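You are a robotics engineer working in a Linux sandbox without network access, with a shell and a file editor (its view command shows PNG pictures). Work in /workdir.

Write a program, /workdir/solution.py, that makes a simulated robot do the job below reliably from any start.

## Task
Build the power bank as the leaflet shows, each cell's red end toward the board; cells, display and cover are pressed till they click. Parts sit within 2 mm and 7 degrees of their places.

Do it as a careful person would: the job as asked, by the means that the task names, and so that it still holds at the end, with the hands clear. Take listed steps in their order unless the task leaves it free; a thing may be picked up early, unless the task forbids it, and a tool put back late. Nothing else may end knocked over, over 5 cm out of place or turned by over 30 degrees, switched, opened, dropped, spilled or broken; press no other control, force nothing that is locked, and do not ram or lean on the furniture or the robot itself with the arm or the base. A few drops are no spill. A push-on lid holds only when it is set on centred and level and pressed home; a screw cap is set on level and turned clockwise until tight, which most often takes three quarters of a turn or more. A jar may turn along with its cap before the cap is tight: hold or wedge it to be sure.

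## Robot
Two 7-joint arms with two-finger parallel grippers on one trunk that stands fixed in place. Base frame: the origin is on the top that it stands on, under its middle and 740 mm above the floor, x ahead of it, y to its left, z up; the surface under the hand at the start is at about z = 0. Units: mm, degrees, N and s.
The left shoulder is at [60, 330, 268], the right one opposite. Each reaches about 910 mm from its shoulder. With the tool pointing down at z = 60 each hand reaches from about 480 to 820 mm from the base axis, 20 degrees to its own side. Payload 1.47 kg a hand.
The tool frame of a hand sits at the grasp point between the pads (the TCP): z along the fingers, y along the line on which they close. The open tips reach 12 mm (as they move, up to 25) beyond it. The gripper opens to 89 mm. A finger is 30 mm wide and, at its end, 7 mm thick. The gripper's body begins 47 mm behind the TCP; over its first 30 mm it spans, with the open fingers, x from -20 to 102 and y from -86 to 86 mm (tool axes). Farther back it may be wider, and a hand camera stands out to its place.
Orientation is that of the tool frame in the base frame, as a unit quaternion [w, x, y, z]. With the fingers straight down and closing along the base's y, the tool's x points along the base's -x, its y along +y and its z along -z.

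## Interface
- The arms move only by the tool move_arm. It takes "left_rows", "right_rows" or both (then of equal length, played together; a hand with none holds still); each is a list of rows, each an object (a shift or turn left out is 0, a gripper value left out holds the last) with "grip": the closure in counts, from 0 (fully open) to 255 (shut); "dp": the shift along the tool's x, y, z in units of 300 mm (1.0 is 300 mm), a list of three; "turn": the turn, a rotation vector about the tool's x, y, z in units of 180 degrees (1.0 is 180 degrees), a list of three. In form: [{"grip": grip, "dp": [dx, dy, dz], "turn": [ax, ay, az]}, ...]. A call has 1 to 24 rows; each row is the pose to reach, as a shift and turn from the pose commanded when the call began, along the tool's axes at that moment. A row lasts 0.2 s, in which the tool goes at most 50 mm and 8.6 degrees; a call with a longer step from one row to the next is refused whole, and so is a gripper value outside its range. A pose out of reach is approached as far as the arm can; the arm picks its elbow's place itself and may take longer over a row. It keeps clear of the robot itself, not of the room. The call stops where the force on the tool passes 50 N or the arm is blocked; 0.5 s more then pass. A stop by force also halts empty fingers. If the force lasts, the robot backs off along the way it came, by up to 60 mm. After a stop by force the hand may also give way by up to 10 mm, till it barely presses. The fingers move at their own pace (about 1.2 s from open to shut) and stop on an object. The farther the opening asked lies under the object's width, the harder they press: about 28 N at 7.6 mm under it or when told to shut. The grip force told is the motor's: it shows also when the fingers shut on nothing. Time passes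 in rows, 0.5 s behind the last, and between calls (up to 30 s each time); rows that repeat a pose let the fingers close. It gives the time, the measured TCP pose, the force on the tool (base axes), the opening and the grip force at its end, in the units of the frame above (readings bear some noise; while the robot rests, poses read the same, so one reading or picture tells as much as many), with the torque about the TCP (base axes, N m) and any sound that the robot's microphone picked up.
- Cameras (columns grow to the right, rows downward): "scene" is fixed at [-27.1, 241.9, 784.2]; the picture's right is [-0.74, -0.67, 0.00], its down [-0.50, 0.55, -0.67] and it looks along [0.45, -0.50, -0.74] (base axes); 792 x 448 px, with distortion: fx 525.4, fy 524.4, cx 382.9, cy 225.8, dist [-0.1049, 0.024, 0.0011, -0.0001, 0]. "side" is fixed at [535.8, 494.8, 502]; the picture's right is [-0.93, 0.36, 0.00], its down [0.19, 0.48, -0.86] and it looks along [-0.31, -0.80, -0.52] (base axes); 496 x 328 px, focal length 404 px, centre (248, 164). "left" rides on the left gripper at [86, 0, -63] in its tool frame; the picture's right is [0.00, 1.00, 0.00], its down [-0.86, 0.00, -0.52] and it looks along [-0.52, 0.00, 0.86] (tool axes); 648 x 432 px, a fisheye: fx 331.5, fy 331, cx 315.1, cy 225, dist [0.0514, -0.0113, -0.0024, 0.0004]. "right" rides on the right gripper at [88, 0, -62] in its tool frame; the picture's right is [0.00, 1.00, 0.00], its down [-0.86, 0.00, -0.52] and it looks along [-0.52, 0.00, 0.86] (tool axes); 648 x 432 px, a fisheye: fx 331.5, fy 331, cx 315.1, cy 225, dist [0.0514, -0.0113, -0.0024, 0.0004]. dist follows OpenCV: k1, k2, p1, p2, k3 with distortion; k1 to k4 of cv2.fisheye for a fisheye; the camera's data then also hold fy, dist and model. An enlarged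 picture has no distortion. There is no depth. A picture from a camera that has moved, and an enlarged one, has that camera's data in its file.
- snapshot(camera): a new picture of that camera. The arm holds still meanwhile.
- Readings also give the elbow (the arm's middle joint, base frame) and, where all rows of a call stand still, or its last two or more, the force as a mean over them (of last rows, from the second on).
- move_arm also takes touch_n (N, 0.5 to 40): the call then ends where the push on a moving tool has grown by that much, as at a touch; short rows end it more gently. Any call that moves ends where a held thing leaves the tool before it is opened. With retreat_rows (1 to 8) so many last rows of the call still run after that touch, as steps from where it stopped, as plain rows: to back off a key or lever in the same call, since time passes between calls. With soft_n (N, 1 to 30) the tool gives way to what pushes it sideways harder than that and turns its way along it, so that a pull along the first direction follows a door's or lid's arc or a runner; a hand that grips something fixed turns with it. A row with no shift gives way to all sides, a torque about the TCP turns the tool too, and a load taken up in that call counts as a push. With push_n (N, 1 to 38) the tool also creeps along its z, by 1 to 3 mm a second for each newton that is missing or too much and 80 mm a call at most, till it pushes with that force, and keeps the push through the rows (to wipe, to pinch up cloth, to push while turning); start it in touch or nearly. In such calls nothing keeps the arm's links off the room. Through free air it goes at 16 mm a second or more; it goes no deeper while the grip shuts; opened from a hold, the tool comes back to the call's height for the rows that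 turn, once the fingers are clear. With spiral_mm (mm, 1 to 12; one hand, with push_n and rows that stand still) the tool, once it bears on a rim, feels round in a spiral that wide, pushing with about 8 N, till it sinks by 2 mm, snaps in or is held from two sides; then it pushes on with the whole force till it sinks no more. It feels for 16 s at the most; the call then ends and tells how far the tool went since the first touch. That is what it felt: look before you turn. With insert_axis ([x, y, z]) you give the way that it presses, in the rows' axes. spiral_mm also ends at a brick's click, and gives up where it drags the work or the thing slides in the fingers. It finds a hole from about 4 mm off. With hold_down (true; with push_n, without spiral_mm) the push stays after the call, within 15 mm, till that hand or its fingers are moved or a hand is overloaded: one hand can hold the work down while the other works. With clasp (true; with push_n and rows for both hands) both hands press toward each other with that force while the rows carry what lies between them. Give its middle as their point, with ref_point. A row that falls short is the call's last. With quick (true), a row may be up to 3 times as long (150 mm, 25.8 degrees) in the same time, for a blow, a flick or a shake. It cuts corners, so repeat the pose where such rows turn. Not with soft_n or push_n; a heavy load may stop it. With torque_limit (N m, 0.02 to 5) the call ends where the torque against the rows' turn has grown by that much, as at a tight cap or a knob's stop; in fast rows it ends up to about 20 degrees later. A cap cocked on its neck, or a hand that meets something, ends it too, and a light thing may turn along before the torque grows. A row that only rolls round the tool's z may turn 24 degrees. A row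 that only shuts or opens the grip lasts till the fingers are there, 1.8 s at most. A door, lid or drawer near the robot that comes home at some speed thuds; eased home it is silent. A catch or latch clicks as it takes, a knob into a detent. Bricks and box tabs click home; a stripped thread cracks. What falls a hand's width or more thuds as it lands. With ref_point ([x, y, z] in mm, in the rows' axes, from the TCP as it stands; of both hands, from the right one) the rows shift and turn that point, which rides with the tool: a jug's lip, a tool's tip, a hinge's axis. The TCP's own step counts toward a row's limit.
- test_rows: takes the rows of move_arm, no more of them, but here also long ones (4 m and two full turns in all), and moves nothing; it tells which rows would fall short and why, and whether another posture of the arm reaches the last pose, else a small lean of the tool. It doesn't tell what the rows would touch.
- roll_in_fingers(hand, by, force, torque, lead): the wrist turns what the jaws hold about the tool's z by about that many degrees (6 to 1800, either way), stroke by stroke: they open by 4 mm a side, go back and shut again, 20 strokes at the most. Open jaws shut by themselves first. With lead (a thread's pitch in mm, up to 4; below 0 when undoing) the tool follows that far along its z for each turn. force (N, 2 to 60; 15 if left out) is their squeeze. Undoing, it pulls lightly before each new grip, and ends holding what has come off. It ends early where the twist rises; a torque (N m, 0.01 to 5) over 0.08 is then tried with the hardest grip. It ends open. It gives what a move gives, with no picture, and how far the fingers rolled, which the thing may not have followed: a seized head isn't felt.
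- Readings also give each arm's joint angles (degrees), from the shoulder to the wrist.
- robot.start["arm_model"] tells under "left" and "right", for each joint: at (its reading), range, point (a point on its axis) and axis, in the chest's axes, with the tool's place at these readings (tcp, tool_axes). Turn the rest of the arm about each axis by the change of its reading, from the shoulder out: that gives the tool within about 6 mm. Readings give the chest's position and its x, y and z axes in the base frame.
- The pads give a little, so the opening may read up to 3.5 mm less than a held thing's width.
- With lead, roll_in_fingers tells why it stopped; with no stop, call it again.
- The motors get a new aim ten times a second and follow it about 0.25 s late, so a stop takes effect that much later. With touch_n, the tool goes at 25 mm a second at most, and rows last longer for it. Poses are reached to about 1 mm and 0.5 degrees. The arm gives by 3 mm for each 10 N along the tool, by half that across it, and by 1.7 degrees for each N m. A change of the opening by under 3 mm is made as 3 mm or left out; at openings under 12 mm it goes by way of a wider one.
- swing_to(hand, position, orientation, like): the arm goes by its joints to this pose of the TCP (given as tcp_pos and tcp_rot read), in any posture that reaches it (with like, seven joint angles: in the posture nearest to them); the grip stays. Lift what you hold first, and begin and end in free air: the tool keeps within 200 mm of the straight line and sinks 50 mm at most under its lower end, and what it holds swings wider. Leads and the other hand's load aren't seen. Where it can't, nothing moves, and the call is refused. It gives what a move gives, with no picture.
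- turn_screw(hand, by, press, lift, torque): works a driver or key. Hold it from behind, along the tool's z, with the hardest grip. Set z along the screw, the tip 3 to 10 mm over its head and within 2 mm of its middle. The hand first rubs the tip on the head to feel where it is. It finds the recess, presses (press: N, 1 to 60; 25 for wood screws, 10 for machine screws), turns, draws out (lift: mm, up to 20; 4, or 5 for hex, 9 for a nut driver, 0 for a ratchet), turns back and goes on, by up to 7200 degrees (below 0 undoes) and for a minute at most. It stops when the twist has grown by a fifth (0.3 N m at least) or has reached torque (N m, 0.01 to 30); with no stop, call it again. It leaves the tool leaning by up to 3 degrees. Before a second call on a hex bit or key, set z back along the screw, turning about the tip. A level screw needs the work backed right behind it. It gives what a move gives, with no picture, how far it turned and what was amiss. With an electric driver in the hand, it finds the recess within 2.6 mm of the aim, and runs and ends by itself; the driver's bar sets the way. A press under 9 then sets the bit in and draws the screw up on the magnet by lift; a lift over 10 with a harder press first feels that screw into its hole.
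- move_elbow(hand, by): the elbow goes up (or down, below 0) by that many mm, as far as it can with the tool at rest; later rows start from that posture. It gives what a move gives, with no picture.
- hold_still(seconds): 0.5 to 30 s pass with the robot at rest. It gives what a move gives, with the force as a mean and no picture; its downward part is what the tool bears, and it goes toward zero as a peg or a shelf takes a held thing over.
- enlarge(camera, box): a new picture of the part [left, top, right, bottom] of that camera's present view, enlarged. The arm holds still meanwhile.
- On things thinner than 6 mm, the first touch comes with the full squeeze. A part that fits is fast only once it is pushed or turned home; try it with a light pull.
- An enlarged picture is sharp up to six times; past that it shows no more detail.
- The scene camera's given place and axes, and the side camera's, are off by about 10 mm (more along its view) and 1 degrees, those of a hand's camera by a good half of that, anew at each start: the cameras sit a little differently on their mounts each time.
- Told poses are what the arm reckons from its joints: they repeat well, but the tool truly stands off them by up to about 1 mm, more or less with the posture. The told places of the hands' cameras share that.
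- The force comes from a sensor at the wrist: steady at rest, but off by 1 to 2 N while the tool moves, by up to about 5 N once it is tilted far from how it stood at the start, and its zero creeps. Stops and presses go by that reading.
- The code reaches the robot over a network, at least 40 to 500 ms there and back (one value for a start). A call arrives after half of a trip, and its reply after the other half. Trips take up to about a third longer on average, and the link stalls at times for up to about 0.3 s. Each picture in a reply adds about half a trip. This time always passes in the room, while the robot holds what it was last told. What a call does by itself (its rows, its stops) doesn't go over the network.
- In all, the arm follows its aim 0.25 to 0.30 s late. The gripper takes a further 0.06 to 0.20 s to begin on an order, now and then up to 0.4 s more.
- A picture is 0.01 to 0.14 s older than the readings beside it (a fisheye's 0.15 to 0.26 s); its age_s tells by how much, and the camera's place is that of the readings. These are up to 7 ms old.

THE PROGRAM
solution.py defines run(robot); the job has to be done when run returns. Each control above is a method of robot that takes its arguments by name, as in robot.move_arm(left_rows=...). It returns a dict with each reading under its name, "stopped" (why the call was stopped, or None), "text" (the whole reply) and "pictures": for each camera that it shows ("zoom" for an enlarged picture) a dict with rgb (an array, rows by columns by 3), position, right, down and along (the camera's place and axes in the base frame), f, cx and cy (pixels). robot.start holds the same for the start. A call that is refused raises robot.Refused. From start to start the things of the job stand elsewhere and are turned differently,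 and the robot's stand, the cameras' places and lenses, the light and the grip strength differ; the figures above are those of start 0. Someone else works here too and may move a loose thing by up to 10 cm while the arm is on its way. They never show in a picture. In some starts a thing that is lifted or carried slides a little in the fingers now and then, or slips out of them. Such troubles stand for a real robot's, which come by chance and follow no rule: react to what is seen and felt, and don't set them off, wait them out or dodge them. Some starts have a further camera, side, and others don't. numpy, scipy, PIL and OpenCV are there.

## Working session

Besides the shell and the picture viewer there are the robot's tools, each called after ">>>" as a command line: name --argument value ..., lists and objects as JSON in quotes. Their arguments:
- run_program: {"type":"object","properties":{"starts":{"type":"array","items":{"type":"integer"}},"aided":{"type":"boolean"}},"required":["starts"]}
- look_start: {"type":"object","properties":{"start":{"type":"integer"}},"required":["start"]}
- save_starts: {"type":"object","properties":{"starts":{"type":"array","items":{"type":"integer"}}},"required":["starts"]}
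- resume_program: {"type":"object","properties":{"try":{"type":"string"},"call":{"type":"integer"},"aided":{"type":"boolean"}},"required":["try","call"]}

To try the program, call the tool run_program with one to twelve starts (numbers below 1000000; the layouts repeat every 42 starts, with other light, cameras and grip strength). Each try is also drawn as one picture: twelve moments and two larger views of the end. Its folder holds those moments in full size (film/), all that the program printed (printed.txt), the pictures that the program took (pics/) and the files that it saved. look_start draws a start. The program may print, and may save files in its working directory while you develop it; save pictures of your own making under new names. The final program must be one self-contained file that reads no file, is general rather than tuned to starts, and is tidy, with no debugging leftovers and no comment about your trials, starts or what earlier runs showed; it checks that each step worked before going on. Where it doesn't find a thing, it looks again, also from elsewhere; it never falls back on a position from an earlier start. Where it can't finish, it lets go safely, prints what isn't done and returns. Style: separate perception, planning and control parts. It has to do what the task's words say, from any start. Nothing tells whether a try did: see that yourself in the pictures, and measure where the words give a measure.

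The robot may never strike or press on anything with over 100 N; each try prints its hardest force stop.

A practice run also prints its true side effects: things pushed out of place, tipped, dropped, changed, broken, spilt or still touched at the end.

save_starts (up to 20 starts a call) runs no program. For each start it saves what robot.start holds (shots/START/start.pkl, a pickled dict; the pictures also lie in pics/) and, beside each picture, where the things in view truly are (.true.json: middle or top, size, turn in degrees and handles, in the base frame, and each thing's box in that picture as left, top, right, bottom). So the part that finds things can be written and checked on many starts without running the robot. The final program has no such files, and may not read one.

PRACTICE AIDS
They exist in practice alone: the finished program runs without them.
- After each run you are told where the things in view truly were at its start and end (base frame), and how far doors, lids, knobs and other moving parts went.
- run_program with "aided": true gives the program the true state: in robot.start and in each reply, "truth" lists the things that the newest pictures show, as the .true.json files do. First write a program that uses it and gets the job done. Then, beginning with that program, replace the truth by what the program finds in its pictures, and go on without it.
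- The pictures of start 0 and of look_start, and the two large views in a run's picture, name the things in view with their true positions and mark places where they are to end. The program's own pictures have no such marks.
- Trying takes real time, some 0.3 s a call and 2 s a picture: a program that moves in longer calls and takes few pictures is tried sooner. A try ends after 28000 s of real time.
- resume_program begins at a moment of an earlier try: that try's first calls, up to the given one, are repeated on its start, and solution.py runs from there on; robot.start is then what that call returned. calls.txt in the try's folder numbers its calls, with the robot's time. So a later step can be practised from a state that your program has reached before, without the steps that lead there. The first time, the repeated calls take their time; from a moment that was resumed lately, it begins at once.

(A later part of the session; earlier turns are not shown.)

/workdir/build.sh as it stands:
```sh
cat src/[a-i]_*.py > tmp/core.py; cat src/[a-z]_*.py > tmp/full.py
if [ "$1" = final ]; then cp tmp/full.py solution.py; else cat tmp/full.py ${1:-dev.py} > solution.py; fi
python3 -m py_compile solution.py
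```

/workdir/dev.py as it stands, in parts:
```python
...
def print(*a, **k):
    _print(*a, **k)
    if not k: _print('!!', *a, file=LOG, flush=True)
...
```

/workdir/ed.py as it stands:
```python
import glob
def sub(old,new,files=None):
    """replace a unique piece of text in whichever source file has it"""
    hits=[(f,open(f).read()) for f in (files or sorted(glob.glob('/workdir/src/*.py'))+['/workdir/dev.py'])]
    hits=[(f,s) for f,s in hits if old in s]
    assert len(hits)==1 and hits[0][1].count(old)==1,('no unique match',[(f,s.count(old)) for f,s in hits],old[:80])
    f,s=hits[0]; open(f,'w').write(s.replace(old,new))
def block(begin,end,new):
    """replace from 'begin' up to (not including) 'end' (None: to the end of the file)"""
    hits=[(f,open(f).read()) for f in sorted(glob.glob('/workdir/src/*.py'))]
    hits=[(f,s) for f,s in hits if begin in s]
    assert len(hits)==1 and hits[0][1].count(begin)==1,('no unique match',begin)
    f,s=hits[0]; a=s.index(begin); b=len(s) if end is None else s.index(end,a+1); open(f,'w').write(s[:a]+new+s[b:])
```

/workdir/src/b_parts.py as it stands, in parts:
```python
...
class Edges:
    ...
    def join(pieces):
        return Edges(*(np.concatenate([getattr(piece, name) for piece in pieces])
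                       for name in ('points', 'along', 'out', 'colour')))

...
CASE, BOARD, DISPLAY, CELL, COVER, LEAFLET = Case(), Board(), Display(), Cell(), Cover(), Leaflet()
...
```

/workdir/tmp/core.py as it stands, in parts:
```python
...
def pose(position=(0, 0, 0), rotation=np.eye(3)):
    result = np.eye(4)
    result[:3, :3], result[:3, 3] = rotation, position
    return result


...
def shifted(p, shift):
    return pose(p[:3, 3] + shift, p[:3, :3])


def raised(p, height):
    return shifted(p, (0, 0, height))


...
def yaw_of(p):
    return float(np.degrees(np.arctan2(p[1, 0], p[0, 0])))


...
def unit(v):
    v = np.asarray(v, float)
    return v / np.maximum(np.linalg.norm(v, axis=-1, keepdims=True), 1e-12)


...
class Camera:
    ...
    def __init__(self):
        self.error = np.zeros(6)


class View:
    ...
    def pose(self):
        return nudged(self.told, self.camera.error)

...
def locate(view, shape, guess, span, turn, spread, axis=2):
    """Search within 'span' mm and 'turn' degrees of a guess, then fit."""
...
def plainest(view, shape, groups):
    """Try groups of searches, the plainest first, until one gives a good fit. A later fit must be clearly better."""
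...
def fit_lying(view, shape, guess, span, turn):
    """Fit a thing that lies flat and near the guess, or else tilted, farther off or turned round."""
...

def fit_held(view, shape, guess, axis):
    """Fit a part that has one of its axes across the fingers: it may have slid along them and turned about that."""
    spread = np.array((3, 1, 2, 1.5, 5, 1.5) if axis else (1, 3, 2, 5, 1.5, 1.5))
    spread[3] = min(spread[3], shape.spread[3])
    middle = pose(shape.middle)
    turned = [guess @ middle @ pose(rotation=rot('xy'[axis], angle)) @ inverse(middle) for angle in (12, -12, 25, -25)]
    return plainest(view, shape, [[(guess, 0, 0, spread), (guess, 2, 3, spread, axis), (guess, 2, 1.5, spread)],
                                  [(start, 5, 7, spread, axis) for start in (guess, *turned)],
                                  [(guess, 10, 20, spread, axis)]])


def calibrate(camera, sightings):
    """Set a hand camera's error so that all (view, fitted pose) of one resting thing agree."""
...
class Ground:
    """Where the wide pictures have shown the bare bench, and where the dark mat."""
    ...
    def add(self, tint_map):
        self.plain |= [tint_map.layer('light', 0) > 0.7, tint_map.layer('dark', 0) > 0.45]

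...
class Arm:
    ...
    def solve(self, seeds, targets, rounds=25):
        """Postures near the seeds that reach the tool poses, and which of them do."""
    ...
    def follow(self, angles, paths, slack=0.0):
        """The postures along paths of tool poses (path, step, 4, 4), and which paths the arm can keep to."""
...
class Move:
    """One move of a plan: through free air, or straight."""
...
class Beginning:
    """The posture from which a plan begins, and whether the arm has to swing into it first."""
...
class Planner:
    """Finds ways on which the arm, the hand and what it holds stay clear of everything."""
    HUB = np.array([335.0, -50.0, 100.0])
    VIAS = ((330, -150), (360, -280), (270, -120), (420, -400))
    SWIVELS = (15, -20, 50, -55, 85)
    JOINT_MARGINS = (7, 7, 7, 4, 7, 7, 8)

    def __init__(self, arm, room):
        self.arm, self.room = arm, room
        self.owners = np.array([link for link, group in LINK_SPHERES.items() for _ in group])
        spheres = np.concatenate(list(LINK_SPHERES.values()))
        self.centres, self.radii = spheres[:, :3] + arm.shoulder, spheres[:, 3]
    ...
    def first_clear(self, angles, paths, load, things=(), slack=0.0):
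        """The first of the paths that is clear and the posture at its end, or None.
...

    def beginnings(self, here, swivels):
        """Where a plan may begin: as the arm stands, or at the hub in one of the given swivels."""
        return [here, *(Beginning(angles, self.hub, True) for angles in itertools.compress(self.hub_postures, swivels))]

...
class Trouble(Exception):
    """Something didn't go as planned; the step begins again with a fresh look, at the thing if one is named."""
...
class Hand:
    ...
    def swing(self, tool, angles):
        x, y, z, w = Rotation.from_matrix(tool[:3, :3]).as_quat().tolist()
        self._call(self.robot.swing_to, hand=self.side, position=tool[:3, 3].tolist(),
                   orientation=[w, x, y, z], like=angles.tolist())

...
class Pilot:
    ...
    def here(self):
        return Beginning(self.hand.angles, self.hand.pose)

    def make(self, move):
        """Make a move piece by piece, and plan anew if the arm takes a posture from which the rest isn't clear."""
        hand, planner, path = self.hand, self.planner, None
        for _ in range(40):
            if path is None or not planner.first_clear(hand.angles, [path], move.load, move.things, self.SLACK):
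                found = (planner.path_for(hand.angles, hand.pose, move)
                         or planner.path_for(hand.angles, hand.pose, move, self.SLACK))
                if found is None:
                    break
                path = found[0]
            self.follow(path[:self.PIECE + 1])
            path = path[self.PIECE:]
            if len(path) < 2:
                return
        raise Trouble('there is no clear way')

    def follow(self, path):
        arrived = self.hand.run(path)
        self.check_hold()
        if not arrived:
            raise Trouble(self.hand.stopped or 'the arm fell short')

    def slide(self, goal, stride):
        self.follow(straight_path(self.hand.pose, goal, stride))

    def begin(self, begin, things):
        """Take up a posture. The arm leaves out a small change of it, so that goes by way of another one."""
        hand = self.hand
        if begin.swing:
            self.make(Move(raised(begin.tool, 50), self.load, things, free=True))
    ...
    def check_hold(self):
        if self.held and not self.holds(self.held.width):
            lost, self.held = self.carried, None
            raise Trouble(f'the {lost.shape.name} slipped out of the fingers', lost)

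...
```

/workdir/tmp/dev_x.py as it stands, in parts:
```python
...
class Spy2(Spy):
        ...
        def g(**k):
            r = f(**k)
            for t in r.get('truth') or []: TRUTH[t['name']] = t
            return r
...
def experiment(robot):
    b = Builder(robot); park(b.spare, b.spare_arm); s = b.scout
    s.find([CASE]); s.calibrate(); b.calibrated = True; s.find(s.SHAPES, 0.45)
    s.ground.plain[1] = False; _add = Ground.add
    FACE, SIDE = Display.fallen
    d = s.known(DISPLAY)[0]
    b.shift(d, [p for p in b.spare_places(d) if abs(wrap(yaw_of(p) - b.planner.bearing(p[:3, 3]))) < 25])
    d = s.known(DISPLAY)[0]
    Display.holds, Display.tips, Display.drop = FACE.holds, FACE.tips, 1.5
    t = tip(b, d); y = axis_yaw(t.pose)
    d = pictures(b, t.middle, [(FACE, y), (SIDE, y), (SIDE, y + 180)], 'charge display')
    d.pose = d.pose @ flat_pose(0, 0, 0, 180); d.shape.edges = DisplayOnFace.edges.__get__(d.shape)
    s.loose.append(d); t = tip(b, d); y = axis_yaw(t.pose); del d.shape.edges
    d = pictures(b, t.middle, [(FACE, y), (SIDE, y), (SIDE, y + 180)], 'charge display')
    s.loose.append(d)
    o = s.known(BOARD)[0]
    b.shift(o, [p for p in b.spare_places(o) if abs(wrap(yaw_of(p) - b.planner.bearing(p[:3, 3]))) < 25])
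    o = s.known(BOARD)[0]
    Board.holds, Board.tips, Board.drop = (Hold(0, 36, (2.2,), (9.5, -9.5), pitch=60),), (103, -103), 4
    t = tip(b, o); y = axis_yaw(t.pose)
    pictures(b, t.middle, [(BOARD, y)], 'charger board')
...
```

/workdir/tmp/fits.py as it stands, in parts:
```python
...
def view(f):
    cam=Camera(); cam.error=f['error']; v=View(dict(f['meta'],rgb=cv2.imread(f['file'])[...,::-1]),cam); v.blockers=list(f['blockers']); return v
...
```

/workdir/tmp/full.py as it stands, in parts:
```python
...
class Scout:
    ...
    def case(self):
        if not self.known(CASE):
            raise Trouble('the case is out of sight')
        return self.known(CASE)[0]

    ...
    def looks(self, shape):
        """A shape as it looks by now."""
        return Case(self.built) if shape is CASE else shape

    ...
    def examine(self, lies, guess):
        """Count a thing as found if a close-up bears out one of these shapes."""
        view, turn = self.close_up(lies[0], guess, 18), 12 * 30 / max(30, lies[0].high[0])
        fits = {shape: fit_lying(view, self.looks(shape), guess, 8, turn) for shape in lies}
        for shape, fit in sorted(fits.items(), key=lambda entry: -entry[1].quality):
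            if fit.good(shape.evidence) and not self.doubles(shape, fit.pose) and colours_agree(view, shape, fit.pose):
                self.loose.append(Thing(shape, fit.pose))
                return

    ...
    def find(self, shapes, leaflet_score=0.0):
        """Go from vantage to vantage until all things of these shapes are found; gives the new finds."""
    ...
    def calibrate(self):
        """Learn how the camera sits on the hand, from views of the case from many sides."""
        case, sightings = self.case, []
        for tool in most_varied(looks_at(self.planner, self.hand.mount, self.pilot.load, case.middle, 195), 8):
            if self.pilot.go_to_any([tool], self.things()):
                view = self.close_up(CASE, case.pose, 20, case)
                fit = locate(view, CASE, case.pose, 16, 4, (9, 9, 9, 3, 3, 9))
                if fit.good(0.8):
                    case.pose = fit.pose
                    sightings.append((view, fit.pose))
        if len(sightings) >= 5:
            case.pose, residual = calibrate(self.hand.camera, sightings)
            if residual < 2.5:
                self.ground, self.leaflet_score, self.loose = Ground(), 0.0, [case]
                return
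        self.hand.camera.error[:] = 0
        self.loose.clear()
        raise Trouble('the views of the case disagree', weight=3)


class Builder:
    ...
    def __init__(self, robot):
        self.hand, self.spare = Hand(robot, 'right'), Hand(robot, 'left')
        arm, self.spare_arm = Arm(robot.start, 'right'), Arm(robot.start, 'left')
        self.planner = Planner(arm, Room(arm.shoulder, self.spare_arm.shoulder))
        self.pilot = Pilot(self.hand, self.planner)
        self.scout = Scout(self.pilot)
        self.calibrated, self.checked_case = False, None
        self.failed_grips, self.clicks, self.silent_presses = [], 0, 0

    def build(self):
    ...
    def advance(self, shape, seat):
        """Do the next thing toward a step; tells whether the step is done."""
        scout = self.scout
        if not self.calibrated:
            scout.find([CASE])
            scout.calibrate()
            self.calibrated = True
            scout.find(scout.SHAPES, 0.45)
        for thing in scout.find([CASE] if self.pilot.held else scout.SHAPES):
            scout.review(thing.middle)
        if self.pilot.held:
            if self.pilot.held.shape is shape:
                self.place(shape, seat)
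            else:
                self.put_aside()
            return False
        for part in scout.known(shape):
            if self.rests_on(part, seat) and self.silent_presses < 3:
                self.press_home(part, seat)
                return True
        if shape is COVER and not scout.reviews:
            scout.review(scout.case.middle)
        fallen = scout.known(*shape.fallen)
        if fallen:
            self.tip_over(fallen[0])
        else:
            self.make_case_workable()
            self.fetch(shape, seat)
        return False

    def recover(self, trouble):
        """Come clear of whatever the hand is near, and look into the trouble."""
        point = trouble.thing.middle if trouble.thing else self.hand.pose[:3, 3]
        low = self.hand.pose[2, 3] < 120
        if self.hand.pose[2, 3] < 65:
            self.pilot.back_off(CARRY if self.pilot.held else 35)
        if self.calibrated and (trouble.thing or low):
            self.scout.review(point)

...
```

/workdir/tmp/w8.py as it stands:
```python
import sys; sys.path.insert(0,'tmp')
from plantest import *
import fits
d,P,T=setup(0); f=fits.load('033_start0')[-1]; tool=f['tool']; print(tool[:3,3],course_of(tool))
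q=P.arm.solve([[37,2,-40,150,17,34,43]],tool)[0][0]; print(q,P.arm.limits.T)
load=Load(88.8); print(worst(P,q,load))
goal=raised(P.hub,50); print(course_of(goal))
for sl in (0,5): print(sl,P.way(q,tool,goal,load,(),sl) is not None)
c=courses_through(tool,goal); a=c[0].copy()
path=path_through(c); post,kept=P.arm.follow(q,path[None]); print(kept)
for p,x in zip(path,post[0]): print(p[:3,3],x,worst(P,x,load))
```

```bash
cd /workdir && cat > tmp/e51.py <<'EOF'
from ed import *
sub('''    VIAS = ((330, -150), (360, -280), (270, -120), (420, -400))''','''    VIAS = ((330, -150), (360, -280), (270, -120), (420, -400), (450, -220))''')
sub('''    def beginnings(self, here, swivels):''','''    def way_out(self, here, move, slack):
        """A posture with the elbow swung round and the tool a little higher, from which a move can be made."""
        tool = raised(here.tool, 30)
        seeds = here.angles + np.outer((30, -30, 55, -55), (-1, 0, 1, 0, 0, 0, 0)) * self.arm.signs
        for angles in itertools.compress(*self.arm.solve(seeds, tool)):
            margins = self.margins(np.linspace(here.angles, angles, 15), move.load, move.things, slack)
            if (20 < np.abs(angles - here.angles).max() < 90 and np.all(margins >= np.minimum(margins[0], 0) - 0.5)
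                    and self.path_for(angles, tool, move)):
                return Beginning(angles, tool, True)
        return None

    def beginnings(self, here, swivels):''')
block('''    def make(self, move):''','''    def follow(self, path):''','''    def make(self, move):
        """Make a move piece by piece, and plan anew if the arm takes a posture from which the rest isn't clear."""
        path = None
        for _ in range(40):
            if path is None or not self.planner.first_clear(self.hand.angles, [path], move.load, move.things,
                                                            self.SLACK):
                path = self.path_for(move)
            self.follow(path[:self.PIECE + 1])
            path = path[self.PIECE:]
            if len(path) < 2:
                return
        raise Trouble('the way has no end')

    def path_for(self, move):
        """A clear path for a move; a cornered elbow is swung free first."""
        hand, planner = self.hand, self.planner
        for _ in range(2):
            for slack in (0, self.SLACK):
                found = planner.path_for(hand.angles, hand.pose, move, slack)
                if found:
                    return found[0]
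            way_out = move.free and planner.way_out(self.here, move, self.SLACK)
            if not way_out:
                break
            hand.swing(way_out.tool, way_out.angles)
            self.check_hold()
        raise Trouble('there is no clear way')

''')
sub('''def fit_held(view, shape, guess, axis):''','''def fit_roughly(view, shape, guess, span, turn):
    """Fit a thing through a camera whose place is not yet well known, least of all along its view."""
    nearer = unit(view.pose[:3, 3] - guess[:3, 3]) if view else np.zeros(3)
    return plainest(view, shape, [[(shifted(guess, depth * nearer), span, turn, (9, 9, 9, 3, 3, 9))]
                                  for depth in (0, 12, -12, 24, -24)])


def fit_held(view, shape, guess, axis):''')
sub('''        self.error = np.zeros(6)
''','''        self.error, self.calibrated = np.zeros(6), False
''')
sub('''        fits = {shape: fit_lying(view, self.looks(shape), guess, 8, turn) for shape in lies}
''','''        fitter = fit_lying if self.hand.camera.calibrated else fit_roughly
        fits = {shape: fitter(view, self.looks(shape), guess, 8, turn) for shape in lies}
''')
sub('''                fit = locate(view, CASE, case.pose, 16, 4, (9, 9, 9, 3, 3, 9))
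''','''                fit = fit_roughly(view, CASE, case.pose, 20, 4)
''')
sub('''                self.ground, self.leaflet_score, self.loose = Ground(), 0.0, [case]
''','''                self.hand.camera.calibrated = True
                self.ground, self.leaflet_score, self.loose = Ground(), 0.0, [case]
''')
sub('''        self.calibrated, self.checked_case = False, None
        self.failed_grips, self.clicks, self.silent_presses = [], 0, 0
''','''        self.checked_case, self.failed_grips = None, []
        self.clicks, self.silent_presses = 0, 0
''')
sub('''        if not self.calibrated:
            scout.find([CASE])
            scout.calibrate()
            self.calibrated = True
''','''        if not self.hand.camera.calibrated:
            scout.find([CASE])
            scout.calibrate()
''')
sub('''        if self.calibrated and (trouble.thing or low):''','''        if self.hand.camera.calibrated and (trouble.thing or low):''')
EOF
PYTHONPATH=. python3 tmp/e51.py && sed -i 's/ b.calibrated = True;//' tmp/dev_x.py && sh build.sh && cat >> tmp/w8.py <<'EOF'
mv=Move(goal,load,(),True); t=time.time()
w=P.way_out(Beginning(q,tool),mv,5); print(w and w.angles,time.time()-t)
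EOF
OMP_NUM_THREADS=1 timeout 500 python3 tmp/w8.py | grep -v "wall link3\|joint4"; cat > tmp/t33.py <<'EOF'
import sys,time; sys.path.insert(0,'.'); sys.path.insert(0,'tmp')
from fits import *
for r in sys.argv[1:]:
    F=load(r); seen=set(); o=[]
    for f in F:
        if f['shape']=='case' and not f['error'].any() and f['call'] not in seen:
            seen.add(f['call']); t=time.time(); cal=f['who']=='calibrate'
            x=fit_roughly(view(f),CASE,f['guess'],20 if cal else 8,4)
            o.append('%s%d %.2f>%.2f(%.0f)'%('c' if cal else 's',f['call'],max(g['q'] for g in F if g['call']==f['call']),x.quality,yaw_of(x.pose)))
    print(r,' '.join(o),flush=True)
EOF
OMP_NUM_THREADS=1 timeout 500 python3 tmp/t33.py 030_start15 030_start0 030_start2 030_start3 030_start10 030_start11 030_start12 030_start18
```

```text
[ 404.9 -338.5   85. ] [ 404.9  -338.5    85.    119.77    8.26    4.63]
[ 37.24  -7.26 -42.88 148.61   4.26  42.19  51.74] [[-175. -116. -175.   -3. -175.  -95. -175.]
 [ 175.  118.  175.  181.  175.  178.  175.]]
[ 335.    -50.    150.   -134.52    0.      0.  ]
0 True
5 True
[ True]
[  7.75  -9.87 -13.24 146.89   7.43  48.34  49.8 ] 0.02105116844177246
030_start15 s3 0.55>0.92(-89) s5 0.54>0.97(-90) s7 0.54>0.97(-90) s9 0.62>0.62(91) c10 0.45>0.45(90) c11 0.46>0.46(90) c12 0.28>0.39(92) c13 0.43>0.43(90) c14 0.42>0.42(91) c15 0.43>0.43(90) c16 0.34>0.34(91) c17 0.44>0.44(90) s19 0.52>0.92(-89) s21 0.55>0.98(-90) s23 0.54>0.97(-90) s25 0.61>0.92(-90) c26 0.61>0.97(-90) c27 0.55>0.70(-90) c28 0.97>0.97(-90) c29 0.97>0.97(-89) c30 0.97>0.97(-90) c31 0.97>0.97(-90) c32 0.97>0.97(-89) c33 0.93>0.93(-89)
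030_start0 s3 0.91>0.91(33) c4 0.97>0.97(33) c5 0.96>0.96(33) c6 0.96>0.96(33) c7 0.68>0.95(33) c8 0.91>0.91(33) c9 0.96>0.96(33) c10 0.98>0.98(33) c11 0.92>0.92(33)
030_start2 s3 0.85>0.85(161) c4 0.97>0.97(161) c5 0.96>0.96(161) c6 0.68>0.96(161) c7 0.96>0.96(161) c8 0.96>0.96(161) c9 0.97>0.97(161) c10 0.78>0.78(161) c11 0.86>0.86(161)
030_start3 s3 0.97>0.92(-90) c4 0.98>0.98(-90) c5 0.96>0.96(-90) c6 0.96>0.96(-90) c7 0.98>0.98(-90) c8 0.97>0.97(-90) c9 0.97>0.97(-90) c10 0.91>0.91(-90) c11 0.97>0.97(-90)
030_start10 s3 0.87>0.87(164) c4 0.93>0.93(164) c5 0.97>0.97(164) c6 0.98>0.98(164) c7 0.97>0.97(164) c8 0.96>0.96(164) c9 0.97>0.97(164) c10 0.98>0.98(164) c11 0.97>0.97(164)
030_start11 s3 0.97>0.97(92) c4 0.90>0.90(92) c5 0.96>0.96(92) c6 0.97>0.97(92) c7 0.95>0.95(92) c8 0.96>0.96(92) c9 0.97>0.97(92) c10 0.97>0.97(92)
030_start12 s3 0.98>0.98(-92) c4 0.96>0.96(-92) c5 0.85>0.85(-92) c6 0.96>0.96(-92) c7 0.98>0.98(-92) c8 0.97>0.97(-92) c9 0.97>0.97(-92) c10 0.91>0.91(-92) c11 0.97>0.97(-92)
030_start18 s3 0.91>0.91(-90) c4 0.96>0.96(-90) c5 0.96>0.96(-90) c6 0.96>0.96(-90) c7 0.98>0.98(-90) c8 0.97>0.97(-90) c9 0.97>0.97(-90) c10 0.97>0.97(-90) c11 0.96>0.96(-90)
```

```bash
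cd /workdir && ls && wc -l src/*.py solution.py && cat build.sh && cat dev.py && ls runs | tail -20
```

```text
__pycache__
build.sh
build_ex.sh
ctx.sh
dev.py
ed.py
ex.py
lg.sh
lib0.py
mkcore.sh
mont.py
pics
runs
shots
show.py
solution.py
src
start0
tmp
truth.py
   121 src/a_head.py
   407 src/b_parts.py
   269 src/d_fit.py
   104 src/e_find.py
    64 src/f_arm.py
   307 src/g_plan.py
   196 src/h_grips.py
   236 src/i_hand.py
   476 src/j_task.py
  2246 solution.py
  4426 total
cat src/[a-i]_*.py > tmp/core.py; cat src/[a-z]_*.py > tmp/full.py
if [ "$1" = final ]; then cp tmp/full.py solution.py; else cat tmp/full.py ${1:-dev.py} > solution.py; fi
python3 -m py_compile solution.py


# ---- development logging
import pickle, time, traceback, sys
np.set_printoptions(precision=1, suppress=True, linewidth=200)
LOG, FITS, CALLS = open('log.txt', 'w'), [], [0, -1]
def log(*a): print(*a, file=LOG, flush=True)
def ps(p): return '(%.1f %.1f %.1f | %.1f %.1f %.1f)' % (*p[:3, 3], *Rotation.from_matrix(p[:3, :3]).as_euler('xyz', degrees=True))
_print = print
def print(*a, **k):
    _print(*a, **k)
    if not k: _print('!!', *a, file=LOG, flush=True)
class Spy:
    def __init__(s, r): s.r, s.start, s.Refused = r, r.start, r.Refused
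    def __getattr__(s, n):
        def f(**k):
            CALLS[0] += 1; CALLS[1] += n in ('snapshot', 'enlarge')
            r = getattr(s.r, n)(**k)
            if n in ('move_arm', 'swing_to', 'hold_still'):
                rows = k.get('right_rows') or []
                log('  #%d %s' % (CALLS[0], n), len(rows), {a: b for a, b in k.items() if a.endswith('_n')}, 'grip %s' % rows[0]['grip'] if rows and 'grip' in rows[0] else '',
                    np.array(r['right_tcp_pos']), 'w', r['right_width'], 'F', np.array(r['right_wrist_force']), r.get('heard') or '', (r['stopped'] or '')[:75].replace('(right hand): the force on the tool changed by as much as was asked','TOUCH')[:60], np.round(r['right_joint angles']).astype(int) if len(rows) > 8 or n == 'swing_to' else '', k.get('like', '') and np.round(k['like']))
            return r
        return f
SCOUT, _si = [], Scout.__init__
def _init(s, p): _si(s, p); SCOUT.append(s)
Scout.__init__ = _init
_hv = Hand._view
def _view(self, picture):
    v = _hv(self, picture); v.call, v.tool, v.width = CALLS[1], self.pose, self.width
    v.meta = {k: x for k, x in picture.items() if k != 'rgb'}
    if v.model: log('  snapshot p%d' % v.call, ps(self.pose))
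    return v
Hand._view = _view
_locate = locate
def locate(view, shape, guess, span, turn, spread=None, axis=2):
    f = _locate(view, shape, guess, span, turn, spread, axis); who = sys._getframe(1).f_code.co_name; who = sys._getframe(3).f_code.co_name if who == 'plainest' else who
    if view is not None:
        FITS.append(dict(content=[(s.name, p) for s, p in SCOUT[0].built], call=view.call, meta=view.meta, tool=view.tool, width=view.width, error=view.camera.error.copy(), blockers=view.blockers, shape=shape.name, variant=(*Board.fallen, *Display.fallen, shape).index(shape),
                         guess=guess, span=span, turn=turn, spread=spread, axis=axis, pose=f.pose, q=f.quality, n=f.count, who=who))
    log('  fit p%s %s %s span %d q %.2f n %d' % (getattr(view, 'call', None), who, shape.name, span, f.quality, f.count), ps(f.pose), 'd', difference(guess, f.pose))
    return f
_cal = calibrate
def calibrate(camera, sightings):
    r = _cal(camera, sightings); log('calibrated', len(sightings), np.round(camera.error, 2).tolist(), ps(r[0]), 'residual %.2f' % r[1]); return r
def traced(cls, name, show=lambda s, a, r: ''):
    f = getattr(cls, name)
    def g(s, *a, **k):
        t = time.process_time(); log('>', name, *[x.name if isinstance(x, Shape) else x.shape.name + ps(x.pose) for x in a if isinstance(x, (Shape, Thing))])
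        r = f(s, *a, **k); log('<', name, '%.1fs' % (time.process_time() - t), show(s, a, r)); return r
    setattr(cls, name, g)
traced(Builder, 'plan', lambda s, a, r: r and 'cost %.0f open %.1f swing %s %s' % (r.grip.cost, r.grip.opening, r.begin.swing, ps(r.grip.tool)))
for n in ('fetch', 'place', 'press_home', 'lay_down', 'shift'): traced(Builder, n)
traced(Scout, 'review')
traced(Scout, 'sweep', lambda s, a, r: 'leaflet %.2f %s' % (s.leaflet_score, s.planner.room.leaflet and ps(s.planner.room.leaflet.pose)))
_ro = Builder.rests_on
def rests_on(s, part, seat):
    r = _ro(s, part, seat); d = difference(s.scout.case.pose @ seat, part.pose)
    if np.linalg.norm(d[:3]) < 20: log('rests_on', part.shape.name, d, r)
    return r
Builder.rests_on = rests_on
_run = run
def run(robot):
    try: _run(Spy(robot))
    except Exception: print(traceback.format_exc()[-1500:])
    finally: pickle.dump(FITS, open('fits.pkl', 'wb')); _print('calls', CALLS[0], 'pictures', CALLS[1] + 1, 'cpu %.0f' % time.process_time())
027_start9
028_start6
029_start17
029_start21
029_start22
029_start26
029_start30
029_start31
030_start0
030_start10
030_start11
030_start12
030_start15
030_start18
030_start2
030_start3
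031_start2
032_start2
033_start0
033_start14
```

```bash
cd /workdir && cat src/j_task.py
```

```text
# ======================================================================== task

class Scout:
    """Finds the things with the hand camera and keeps track of where they lie."""
    SHAPES = (CASE, COVER, CELL, BOARD, DISPLAY)
    SMALL = (BOARD, DISPLAY)
    VANTAGES = ((45, 340, 300, 0), (25, 340, 320, 45), (0, 340, 300, 0), (50, 380, 320, 35),
                (0, 340, 320, 40), (70, 330, 280, 0), (-15, 280, 280, 0))

    def __init__(self, pilot):
        self.pilot, self.hand, self.planner = pilot, pilot.hand, pilot.planner
        self.ground, self.leaflet_score = Ground(), 0.0
        self.loose = []      # the things on the bench, the case among them
        self.built = []      # the parts in the case: each shape with its place there
        self.reviews = []    # the tool poses from which troubles were looked into
        self.handled = set()    # the shapes of things that were reached for, and so may have fallen over

    # ---- what is known

    def known(self, *shapes):
        return [thing for thing in self.loose if thing.shape in shapes]

    @property
    def case(self):
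        if not self.known(CASE):
            raise Trouble('the case is out of sight')
        return self.known(CASE)[0]

    def things(self, without=None):
        """All that lies on the bench; without the case, also without what is in it."""
        loose = [thing for thing in self.loose if thing is not without]
        return (*loose, *(Thing(shape, case.pose @ place) for case in loose if case.shape is CASE
                          for shape, place in self.built))

    def lacking(self, shape):
        """How many things of a shape are still to be found."""
        needed = [CASE, *(part for part, _ in STEPS[len(self.built):])].count(shape)
        lies = (shape, *shape.fallen)
        return max(0, needed - len(self.known(*lies)) - (self.pilot.load.shape in lies))

    def doubles(self, shape, place, but=None):
        """Whether another thing of this shape is already known to lie there."""
        return any(thing.shape is shape and distance(thing.pose, place) < 12 for thing in self.things(but))

    def looks(self, shape):
        """A shape as it looks by now."""
        return Case(self.built) if shape is CASE else shape

    # ---- looking from where the hand is

    def close_up(self, shape, place, margin, subject=None):
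        """An enlarged picture of a thing that knows what else may hide it."""
        view = self.hand.zoom(apply(place, shape.outline()), margin)
        if view is not None:
            others = list(self.things(subject))
            if self.pilot.held not in (None, subject):
                others.append(self.pilot.carried)
            view.blockers += [(thing.pose, *box) for thing in others for box in thing.shape.solids()]
        return view

    def refit(self, thing):
        """Measure a thing anew. Gives None if too little of it is in view; forgets it if it is gone."""
        view, looks = self.close_up(thing.shape, thing.pose, 14, thing), self.looks(thing.shape)
        if view is None or len(visible_edges(view, looks, thing.pose)[0]) < 50:
            return None
        fit = fit_lying(view, looks, thing.pose, 3, 3)
        if not fit.good(looks.evidence) or self.doubles(thing.shape, fit.pose, thing):
            self.loose.remove(thing)
            return False
        thing.pose = fit.pose
        return True

    def confirm(self, thing, unseen_too=False):
        """Measure a thing anew and make sure that it is still about where it was."""
        there = self.refit(thing)
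        if not (unseen_too if there is None else there):
            raise Trouble(f'the {thing.shape.name} is not seen where it was', thing)

    def refit_held(self):
        """Measure how the held part sits in the fingers; tells whether that could be made out."""
        self.hand.settle()
        self.pilot.check_hold()
        held, guess = self.pilot.held, self.pilot.carried.pose
        fit = fit_held(self.close_up(held.shape, guess, 10, held), held.shape, guess, int(abs(held.place[1, 1]) > 0.7))
        if fit.good(0.5):
            held.place = inverse(self.hand.pose) @ fit.pose
        return fit.good(0.5)

    def vacant(self, points, shape, anywhere):
        """Which points may belong to a thing not yet found; 'anywhere' lets it lie on other things."""
        room = self.planner.room
        things = [thing for thing in self.things() if thing.shape is shape or not anywhere]
        gaps = [thing.gap(np.c_[points[:, :2], np.full(len(points), thing.middle[2])]) for thing in things]
        if room.leaflet:
            gaps.append(room.leaflet.gap(points) + 8)
        bench = box_distance(points, np.eye(4), (*BENCH[0], -99), (*BENCH[1], 99))
        return np.min([10 - bench, room.base_gap(points) + 5, *gaps], axis=0) > 2

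    def scan(self, tint_map, shapes, anywhere):
        """Seek the lacking things in a view by their colours, and look closely at each find."""
        for shape in shapes:
            def allowed(points):
                return self.vacant(points, shape, anywhere)

            for lies in (shape.fallen * (shape in self.handled), (shape,)):
                if lies and self.lacking(shape):
                    for guess, _ in tint_map.propose(lies[0], allowed, self.lacking(shape) + 2):
                        if self.lacking(shape) and allowed(guess[None, :3, 3])[0]:
                            self.examine(lies, guess)

    def examine(self, lies, guess):
        """Count a thing as found if a close-up bears out one of these shapes."""
        view, turn = self.close_up(lies[0], guess, 18), 12 * 30 / max(30, lies[0].high[0])
        fitter = fit_lying if self.hand.camera.calibrated else fit_roughly
        fits = {shape: fitter(view, self.looks(shape), guess, 8, turn) for shape in lies}
        for shape, fit in sorted(fits.items(), key=lambda entry: -entry[1].quality):
            if fit.good(shape.evidence) and not self.doubles(shape, fit.pose) and colours_agree(view, shape, fit.pose):
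                self.loose.append(Thing(shape, fit.pose))
                return

    def sweep(self, shapes, anywhere=False, spots=()):
        """Seek the lacking things from where the hand is; the small ones also round some spots and each other."""
        view = self.hand.snapshot()
        bench = bench_colour(view)
        tint_map = TintMap(view, bench)
        self.ground.add(tint_map)
        self.scan(tint_map, shapes, anywhere)
        if self.leaflet_score < 0.5:
            for place, score in tint_map.propose(LEAFLET, lambda points: points[:, 0] > 400, 1):
                if score > max(self.leaflet_score, 0.28):
                    self.planner.room.leaflet, self.leaflet_score = Thing(LEAFLET, place), score
        small = [shape for shape in shapes if shape in self.SMALL]
        for spot in [*spots, *(thing.middle for thing in self.loose if thing.shape in self.SMALL)]:
            if any(map(self.lacking, small)) and view.inside(view.project(spot), 30):
                self.scan(TintMap(self.hand.zoom([spot], 105), bench), small, anywhere)

    # ---- looking from elsewhere

    def find(self, shapes, leaflet_score=0.0):
        """Go from vantage to vantage until all things of these shapes are found; gives the new finds."""
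        before = list(self.loose)
        tiles = [(x, y, 5) for x in range(90, 600, 160) for y in range(-400, 180, 160)]
        for thorough, spot in itertools.product((False, True), self.VANTAGES):
            if not any(map(self.lacking, shapes)) and (thorough or self.leaflet_score >= leaflet_score):
                break
            if self.pilot.go_to_any([vantage(self.planner, *spot)], self.things()):
                self.sweep(shapes, thorough, tiles * thorough)
        missing = [shape.name for shape in shapes if self.lacking(shape)]
        if missing:
            raise Trouble('not found: ' + ', '.join(missing), weight=5)
        return [thing for thing in self.loose if thing not in before]

    def review(self, point):
        """Look at what lies round a point, from a side not yet tried, and seek there what is lacking."""
        if not self.pilot.held:
            self.pilot.open_to(OPEN, self.things())
        point = np.r_[point[:2], 10]
        tools = [tool for tool in looks_at(self.planner, self.hand.mount, self.pilot.load, point, 190)
                 if not any(near(tool, old, 25) for old in self.reviews)]
        if self.pilot.go_to_any(sorted(tools[:9], key=lambda tool: angle_between(tool, self.hand.pose)),
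                                self.things()):
            self.reviews.append(self.hand.pose)
            if any(map(self.lacking, self.SHAPES)):
                self.sweep(self.SHAPES, True, [point])
            if False in [self.refit(thing) for thing in list(self.loose) if thing.gap(point) < 50]:
                self.sweep(self.SHAPES, True, [point])

    def calibrate(self):
        """Learn how the camera sits on the hand, from views of the case from many sides."""
        case, sightings = self.case, []
        for tool in most_varied(looks_at(self.planner, self.hand.mount, self.pilot.load, case.middle, 195), 8):
            if self.pilot.go_to_any([tool], self.things()):
                view = self.close_up(CASE, case.pose, 20, case)
                fit = fit_roughly(view, CASE, case.pose, 20, 4)
                if fit.good(0.8):
                    case.pose = fit.pose
                    sightings.append((view, fit.pose))
        if len(sightings) >= 5:
            case.pose, residual = calibrate(self.hand.camera, sightings)
            if residual < 2.5:
                self.hand.camera.calibrated = True
                self.ground, self.leaflet_score, self.loose = Ground(), 0.0, [case]
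                return
        self.hand.camera.error[:] = 0
        self.loose.clear()
        raise Trouble('the views of the case disagree', weight=3)


class Builder:
    """Takes the leaflet's steps. Each pass does what the known state asks for, so troubles only cost a pass."""
    PLAIN_GRIP = 22.0    # a part that has no grip this plain is first laid somewhere else
    PATIENCE = 14        # troubles that one step may meet
    LEANS = (0, 10, 20, 30)

    def __init__(self, robot):
        self.hand, self.spare = Hand(robot, 'right'), Hand(robot, 'left')
        arm, self.spare_arm = Arm(robot.start, 'right'), Arm(robot.start, 'left')
        self.planner = Planner(arm, Room(arm.shoulder, self.spare_arm.shoulder))
        self.pilot = Pilot(self.hand, self.planner)
        self.scout = Scout(self.pilot)
        self.checked_case, self.failed_grips = None, []
        self.clicks, self.silent_presses = 0, 0

    def build(self):
        """Tells whether all steps were done."""
        park(self.spare, self.spare_arm)
        scout, troubles, last = self.scout, 0, None
        while len(scout.built) < len(STEPS) and troubles <= self.PATIENCE:
            try:
                if last is not None:
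                    self.recover(last)
                    last = None
                if self.advance(*self.step):
                    troubles, self.failed_grips, scout.reviews = 0, [], []
            except Trouble as trouble:
                troubles, last = troubles + trouble.weight, trouble
                print(f'{self.step[0].name}: {trouble}')
        return len(scout.built) == len(STEPS)

    @property
    def step(self):
        """The next part's shape and its seat in the case; the display's seat follows the board."""
        shape, seat = STEPS[len(self.scout.built)]
        if shape is DISPLAY:
            board = self.scout.built[0][1]
            seat = flat_pose(*board[:2, 3], Case.BOARD_SEAT[2, 3], yaw_of(board)) @ Board.DISPLAY_SEAT
        return shape, seat

    def advance(self, shape, seat):
        """Do the next thing toward a step; tells whether the step is done."""
        scout = self.scout
        if not self.hand.camera.calibrated:
            scout.find([CASE])
            scout.calibrate()
            scout.find(scout.SHAPES, 0.45)
        for thing in scout.find([CASE] if self.pilot.held else scout.SHAPES):
            scout.review(thing.middle)
        if self.pilot.held:
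            if self.pilot.held.shape is shape:
                self.place(shape, seat)
            else:
                self.put_aside()
            return False
        for part in scout.known(shape):
            if self.rests_on(part, seat) and self.silent_presses < 3:
                self.press_home(part, seat)
                return True
        if shape is COVER and not scout.reviews:
            scout.review(scout.case.middle)
        fallen = scout.known(*shape.fallen)
        if fallen:
            self.tip_over(fallen[0])
        else:
            self.make_case_workable()
            self.fetch(shape, seat)
        return False

    def recover(self, trouble):
        """Come clear of whatever the hand is near, and look into the trouble."""
        point = trouble.thing.middle if trouble.thing else self.hand.pose[:3, 3]
        low = self.hand.pose[2, 3] < 120
        if self.hand.pose[2, 3] < 65:
            self.pilot.back_off(CARRY if self.pilot.held else 35)
        if self.hand.camera.calibrated and (trouble.thing or low):
            self.scout.review(point)

    def finish(self):
        """Lay down what is still held and take the hand away."""
        try:
            if self.pilot.held:
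                self.put_aside()
            self.pilot.go_to_any([raised(self.planner.hub, 100), self.planner.hub], self.scout.things())
        except Trouble as trouble:
            print(trouble)

    # ---- taking

    def plan(self, thing, releases, limit, hovering=False):
        tool = self.hand.pose
        grips = [grip for grip in all_grips(thing, tool, limit) if (not hovering or near(grip.hover, tool, 25))
                 and not any(near(grip.tool, failed, 5) for failed in self.failed_grips)]
        return plan_transfer(self.planner, self.pilot.here, thing, grips, self.scout.things(thing), releases, hovering)

    def take(self, thing, releases, limit=np.inf):
        """Take a thing by a grip that suits one of releases(load); tells whether there was such a grip."""
        pilot, scout = self.pilot, self.scout
        for _ in range(3):
            plan = self.plan(thing, releases, limit)
            if plan is None:
                return False
            pilot.begin(plan.begin, scout.things())
            pilot.open_to(plan.grip.opening, scout.things())
            pilot.make(Move(plan.grip.hover, pilot.load, scout.things(), free=True))
            scout.confirm(thing)
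            for other in list(scout.loose):
                if other is not thing and other.gap(apply(plan.grip.tool, (0, 0, 20))) < plan.grip.opening / 2 + 25:
                    scout.confirm(other, unseen_too=True)
            plan = self.plan(thing, releases, limit, hovering=True)
            if plan:
                break
        else:
            raise Trouble(f'no grip of the {thing.shape.name} bears a closer look', thing)
        scout.handled.add(thing.shape)
        self.failed_grips.append(plan.grip.tool)
        pilot.close_on(thing, plan.grip)
        self.failed_grips.pop()
        scout.loose.remove(thing)
        pilot.back_off(CARRY)
        return True

    def fetch(self, shape, seat):
        """Take a part for its seat, first of all one that lies on the case; an awkward one is laid in the open."""
        case = self.scout.case
        parts = sorted(self.scout.known(shape), key=lambda part: distance(part.pose, case.pose @ seat))
        parts = [part for part in parts if lies_on(part, case)] or parts
        self.clicks, self.silent_presses = self.hand.clicks, 0
        for limit in (self.PLAIN_GRIP, np.inf):
            for part in parts:
                if self.take(part, lambda load: self.seat_releases(load, seat, part), limit):
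                    return
            for part in parts:
                if self.shift(part, self.spare_places(part)):
                    return
        self.failed_grips.clear()
        raise Trouble(f'there is no way to take the {shape.name}', parts[0] if parts else None, 3)

    # ---- laying things elsewhere

    def spare_places(self, thing):
        return free_places(self.planner, thing, self.scout.things(thing), self.scout.ground)

    def take_for(self, thing, places):
        return self.take(thing, lambda load: set_down_poses(load, places, 1.2))

    def shift(self, thing, places):
        """Lay a thing at one of the places; tells whether there was a way to take it."""
        if not self.take_for(thing, places):
            return False
        self.lay_down(places)
        return True

    def put_aside(self):
        self.lay_down(self.spare_places(self.pilot.carried))

    def lay_down(self, places):
        thing = self.set_down(places)
        self.scout.loose.append(thing)
        self.scout.confirm(thing)

    def set_down(self, places):
        """Lower the held thing at one of the places until it touches, and let go."""
        pilot, scout = self.pilot, self.scout
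        scout.refit_held()
        stops = [raised(tool, 30) for tool in set_down_poses(pilot.held, places, -9)[:24]]
        if not pilot.go_to_any(stops, scout.things()):
            raise Trouble(f'there is no place for the {pilot.held.shape.name}')
        pilot.feel_to(raised(self.hand.pose, -35), 4.0)
        return pilot.let_go()

    def tip_over(self, part):
        """Turn a fallen part onto its next face. If the hand can't lean so far there, lay it across the arm first."""
        places, name = self.spare_places(part), part.shape.name
        tipped = [place @ tip for place in places for tip in part.shape.tipped()]
        if self.take_for(part, tipped):
            raise Trouble(f'the {name} lay on a wrong face and was tipped over', self.set_down(tipped))
        outward = [place for place in places if abs(wrap(yaw_of(place) - self.planner.bearing(place[:3, 3]))) < 25]
        if not self.shift(part, outward):
            self.failed_grips.clear()
            raise Trouble(f'there is no way to turn the {name} over', part, 3)

    def make_case_workable(self):
        """Lay the case elsewhere if the hand has no room to work at it."""
        case = self.scout.case
        if self.checked_case is None or distance(self.checked_case, case.pose) > 10:
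            if not any(workable(self.planner, case.pose, lean) for lean in (0, self.LEANS[-1])):
                places = (place for place in self.spare_places(case)[:60] if workable(self.planner, place, 0))
                self.shift(case, list(itertools.islice(places, 6)))
            self.checked_case = self.scout.case.pose

    # ---- building in

    def seat_releases(self, load, seat, part=None):
        return seat_releases(self.planner, load, self.scout.case.pose @ seat, self.scout.things(part))

    def place(self, shape, seat):
        """Bring the held part over its seat, line it up by sight, lower it and let go."""
        pilot, scout = self.pilot, self.scout
        if not any(self.lower(shape, seat) for _ in range(3)):
            self.begin_anew(f'the {shape.name} does not go down into its seat')
        part = pilot.let_go()
        part.pose = scout.case.pose @ raised(seat, shape.proud)
        scout.loose.append(part)
        scout.confirm(part)
        if shape is not COVER:
            scout.confirm(scout.case)
        if not self.rests_on(part, seat):
            raise Trouble(f'the {shape.name} lies askew', part)

    def lower(self, shape, seat):
        """One attempt to lower the held part onto its seat; tells whether it got there."""
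        pilot, scout = self.pilot, self.scout
        # The cover would hide the case, so it stops beside it for the look.
        asides = np.outer((72, -72) if shape is COVER else (0,), scout.case.pose[:3, 1])
        stops = [raised(shifted(tool, aside), CARRY) for tool in self.seat_releases(pilot.held, seat)
                 for aside in asides]
        if not pilot.go_to_any(stops, scout.things()):
            self.begin_anew(f'there is no way to the seat of the {shape.name}')
        self.look_at_held()
        scout.confirm(scout.case)
        pilot.make(Move(raised(self.release(seat), 8), pilot.held, scout.things(), free=shape is COVER))
        self.look_at_held()
        if shape is not COVER:
            scout.confirm(scout.case)
        release = self.release(seat)
        pilot.slide(raised(release, 4), 3.0)
        return pilot.feel_to(raised(release, -0.3), 4.0, 1.5) < shape.play[2]

    def begin_anew(self, reason):
        """Lay the held part aside, so that it can be taken in a better way."""
        self.put_aside()
        raise Trouble(reason, self.scout.case)

    def look_at_held(self):
        if not self.scout.refit_held():
            self.begin_anew(f'the {self.pilot.held.shape.name} does not sit in the fingers as it should')

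    def release(self, seat):
        releases = self.seat_releases(self.pilot.held, seat)
        if not releases:
            self.begin_anew('the fingers have no room at the seat')
        return min(releases, key=lambda tool: angle_between(tool, self.hand.pose))

    def rests_on(self, part, seat):
        off = difference(self.scout.case.pose @ seat, part.pose)
        off[2] -= np.clip(off[2], 0, part.shape.proud)
        return np.all(np.abs(off) <= part.shape.play)

    def press_home(self, part, seat):
        """Press a resting part with the shut finger tips until it clicks, and count it as built in."""
        scout, shape = self.scout, part.shape
        found_home = self.silent_presses and difference(scout.case.pose @ seat, part.pose)[2] < shape.proud / 3
        if shape.presses and not found_home:
            self.press(Thing(shape, scout.case.pose @ raised(seat, shape.proud)))
            if self.hand.clicks == self.clicks:
                self.silent_presses += 1
                raise Trouble(f'the {shape.name} did not click', part)
        self.clicks, self.silent_presses = self.hand.clicks, 0
        scout.loose.remove(part)
        scout.built.append((shape, inverse(scout.case.pose) @ part.pose if shape is BOARD else seat))

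    def press(self, part):
        """Press straight down on a part, harder each time, until there is a click."""
        pilot, hand, shape = self.pilot, self.hand, part.shape
        hand.set_width(0)
        if not any(pilot.go_to_any([raised(tool, 12) for tool in press_poses(part, hand.pose, lean)],
                                   self.scout.things()) for lean in self.LEANS):
            raise Trouble(f'there is no way to press the {shape.name}', part, 3)
        touching = raised(hand.pose, -12)
        for force in shape.presses:
            pilot.slide(raised(touching, 3), 5.0)
            pilot.feel_to(raised(touching, -3 - shape.proud - 0.35 * force), force, 1.5)
            if hand.clicks > self.clicks:
                break
        pilot.slide(raised(touching, 12), 8.0)


def run(robot):
    builder = Builder(robot)
    try:
        done = builder.build()
    finally:
        builder.finish()
    left = [shape.name for shape, _ in STEPS[len(builder.scout.built):]]
    print('The power bank is built.' if done else 'Not built in: ' + ', '.join(left))
```

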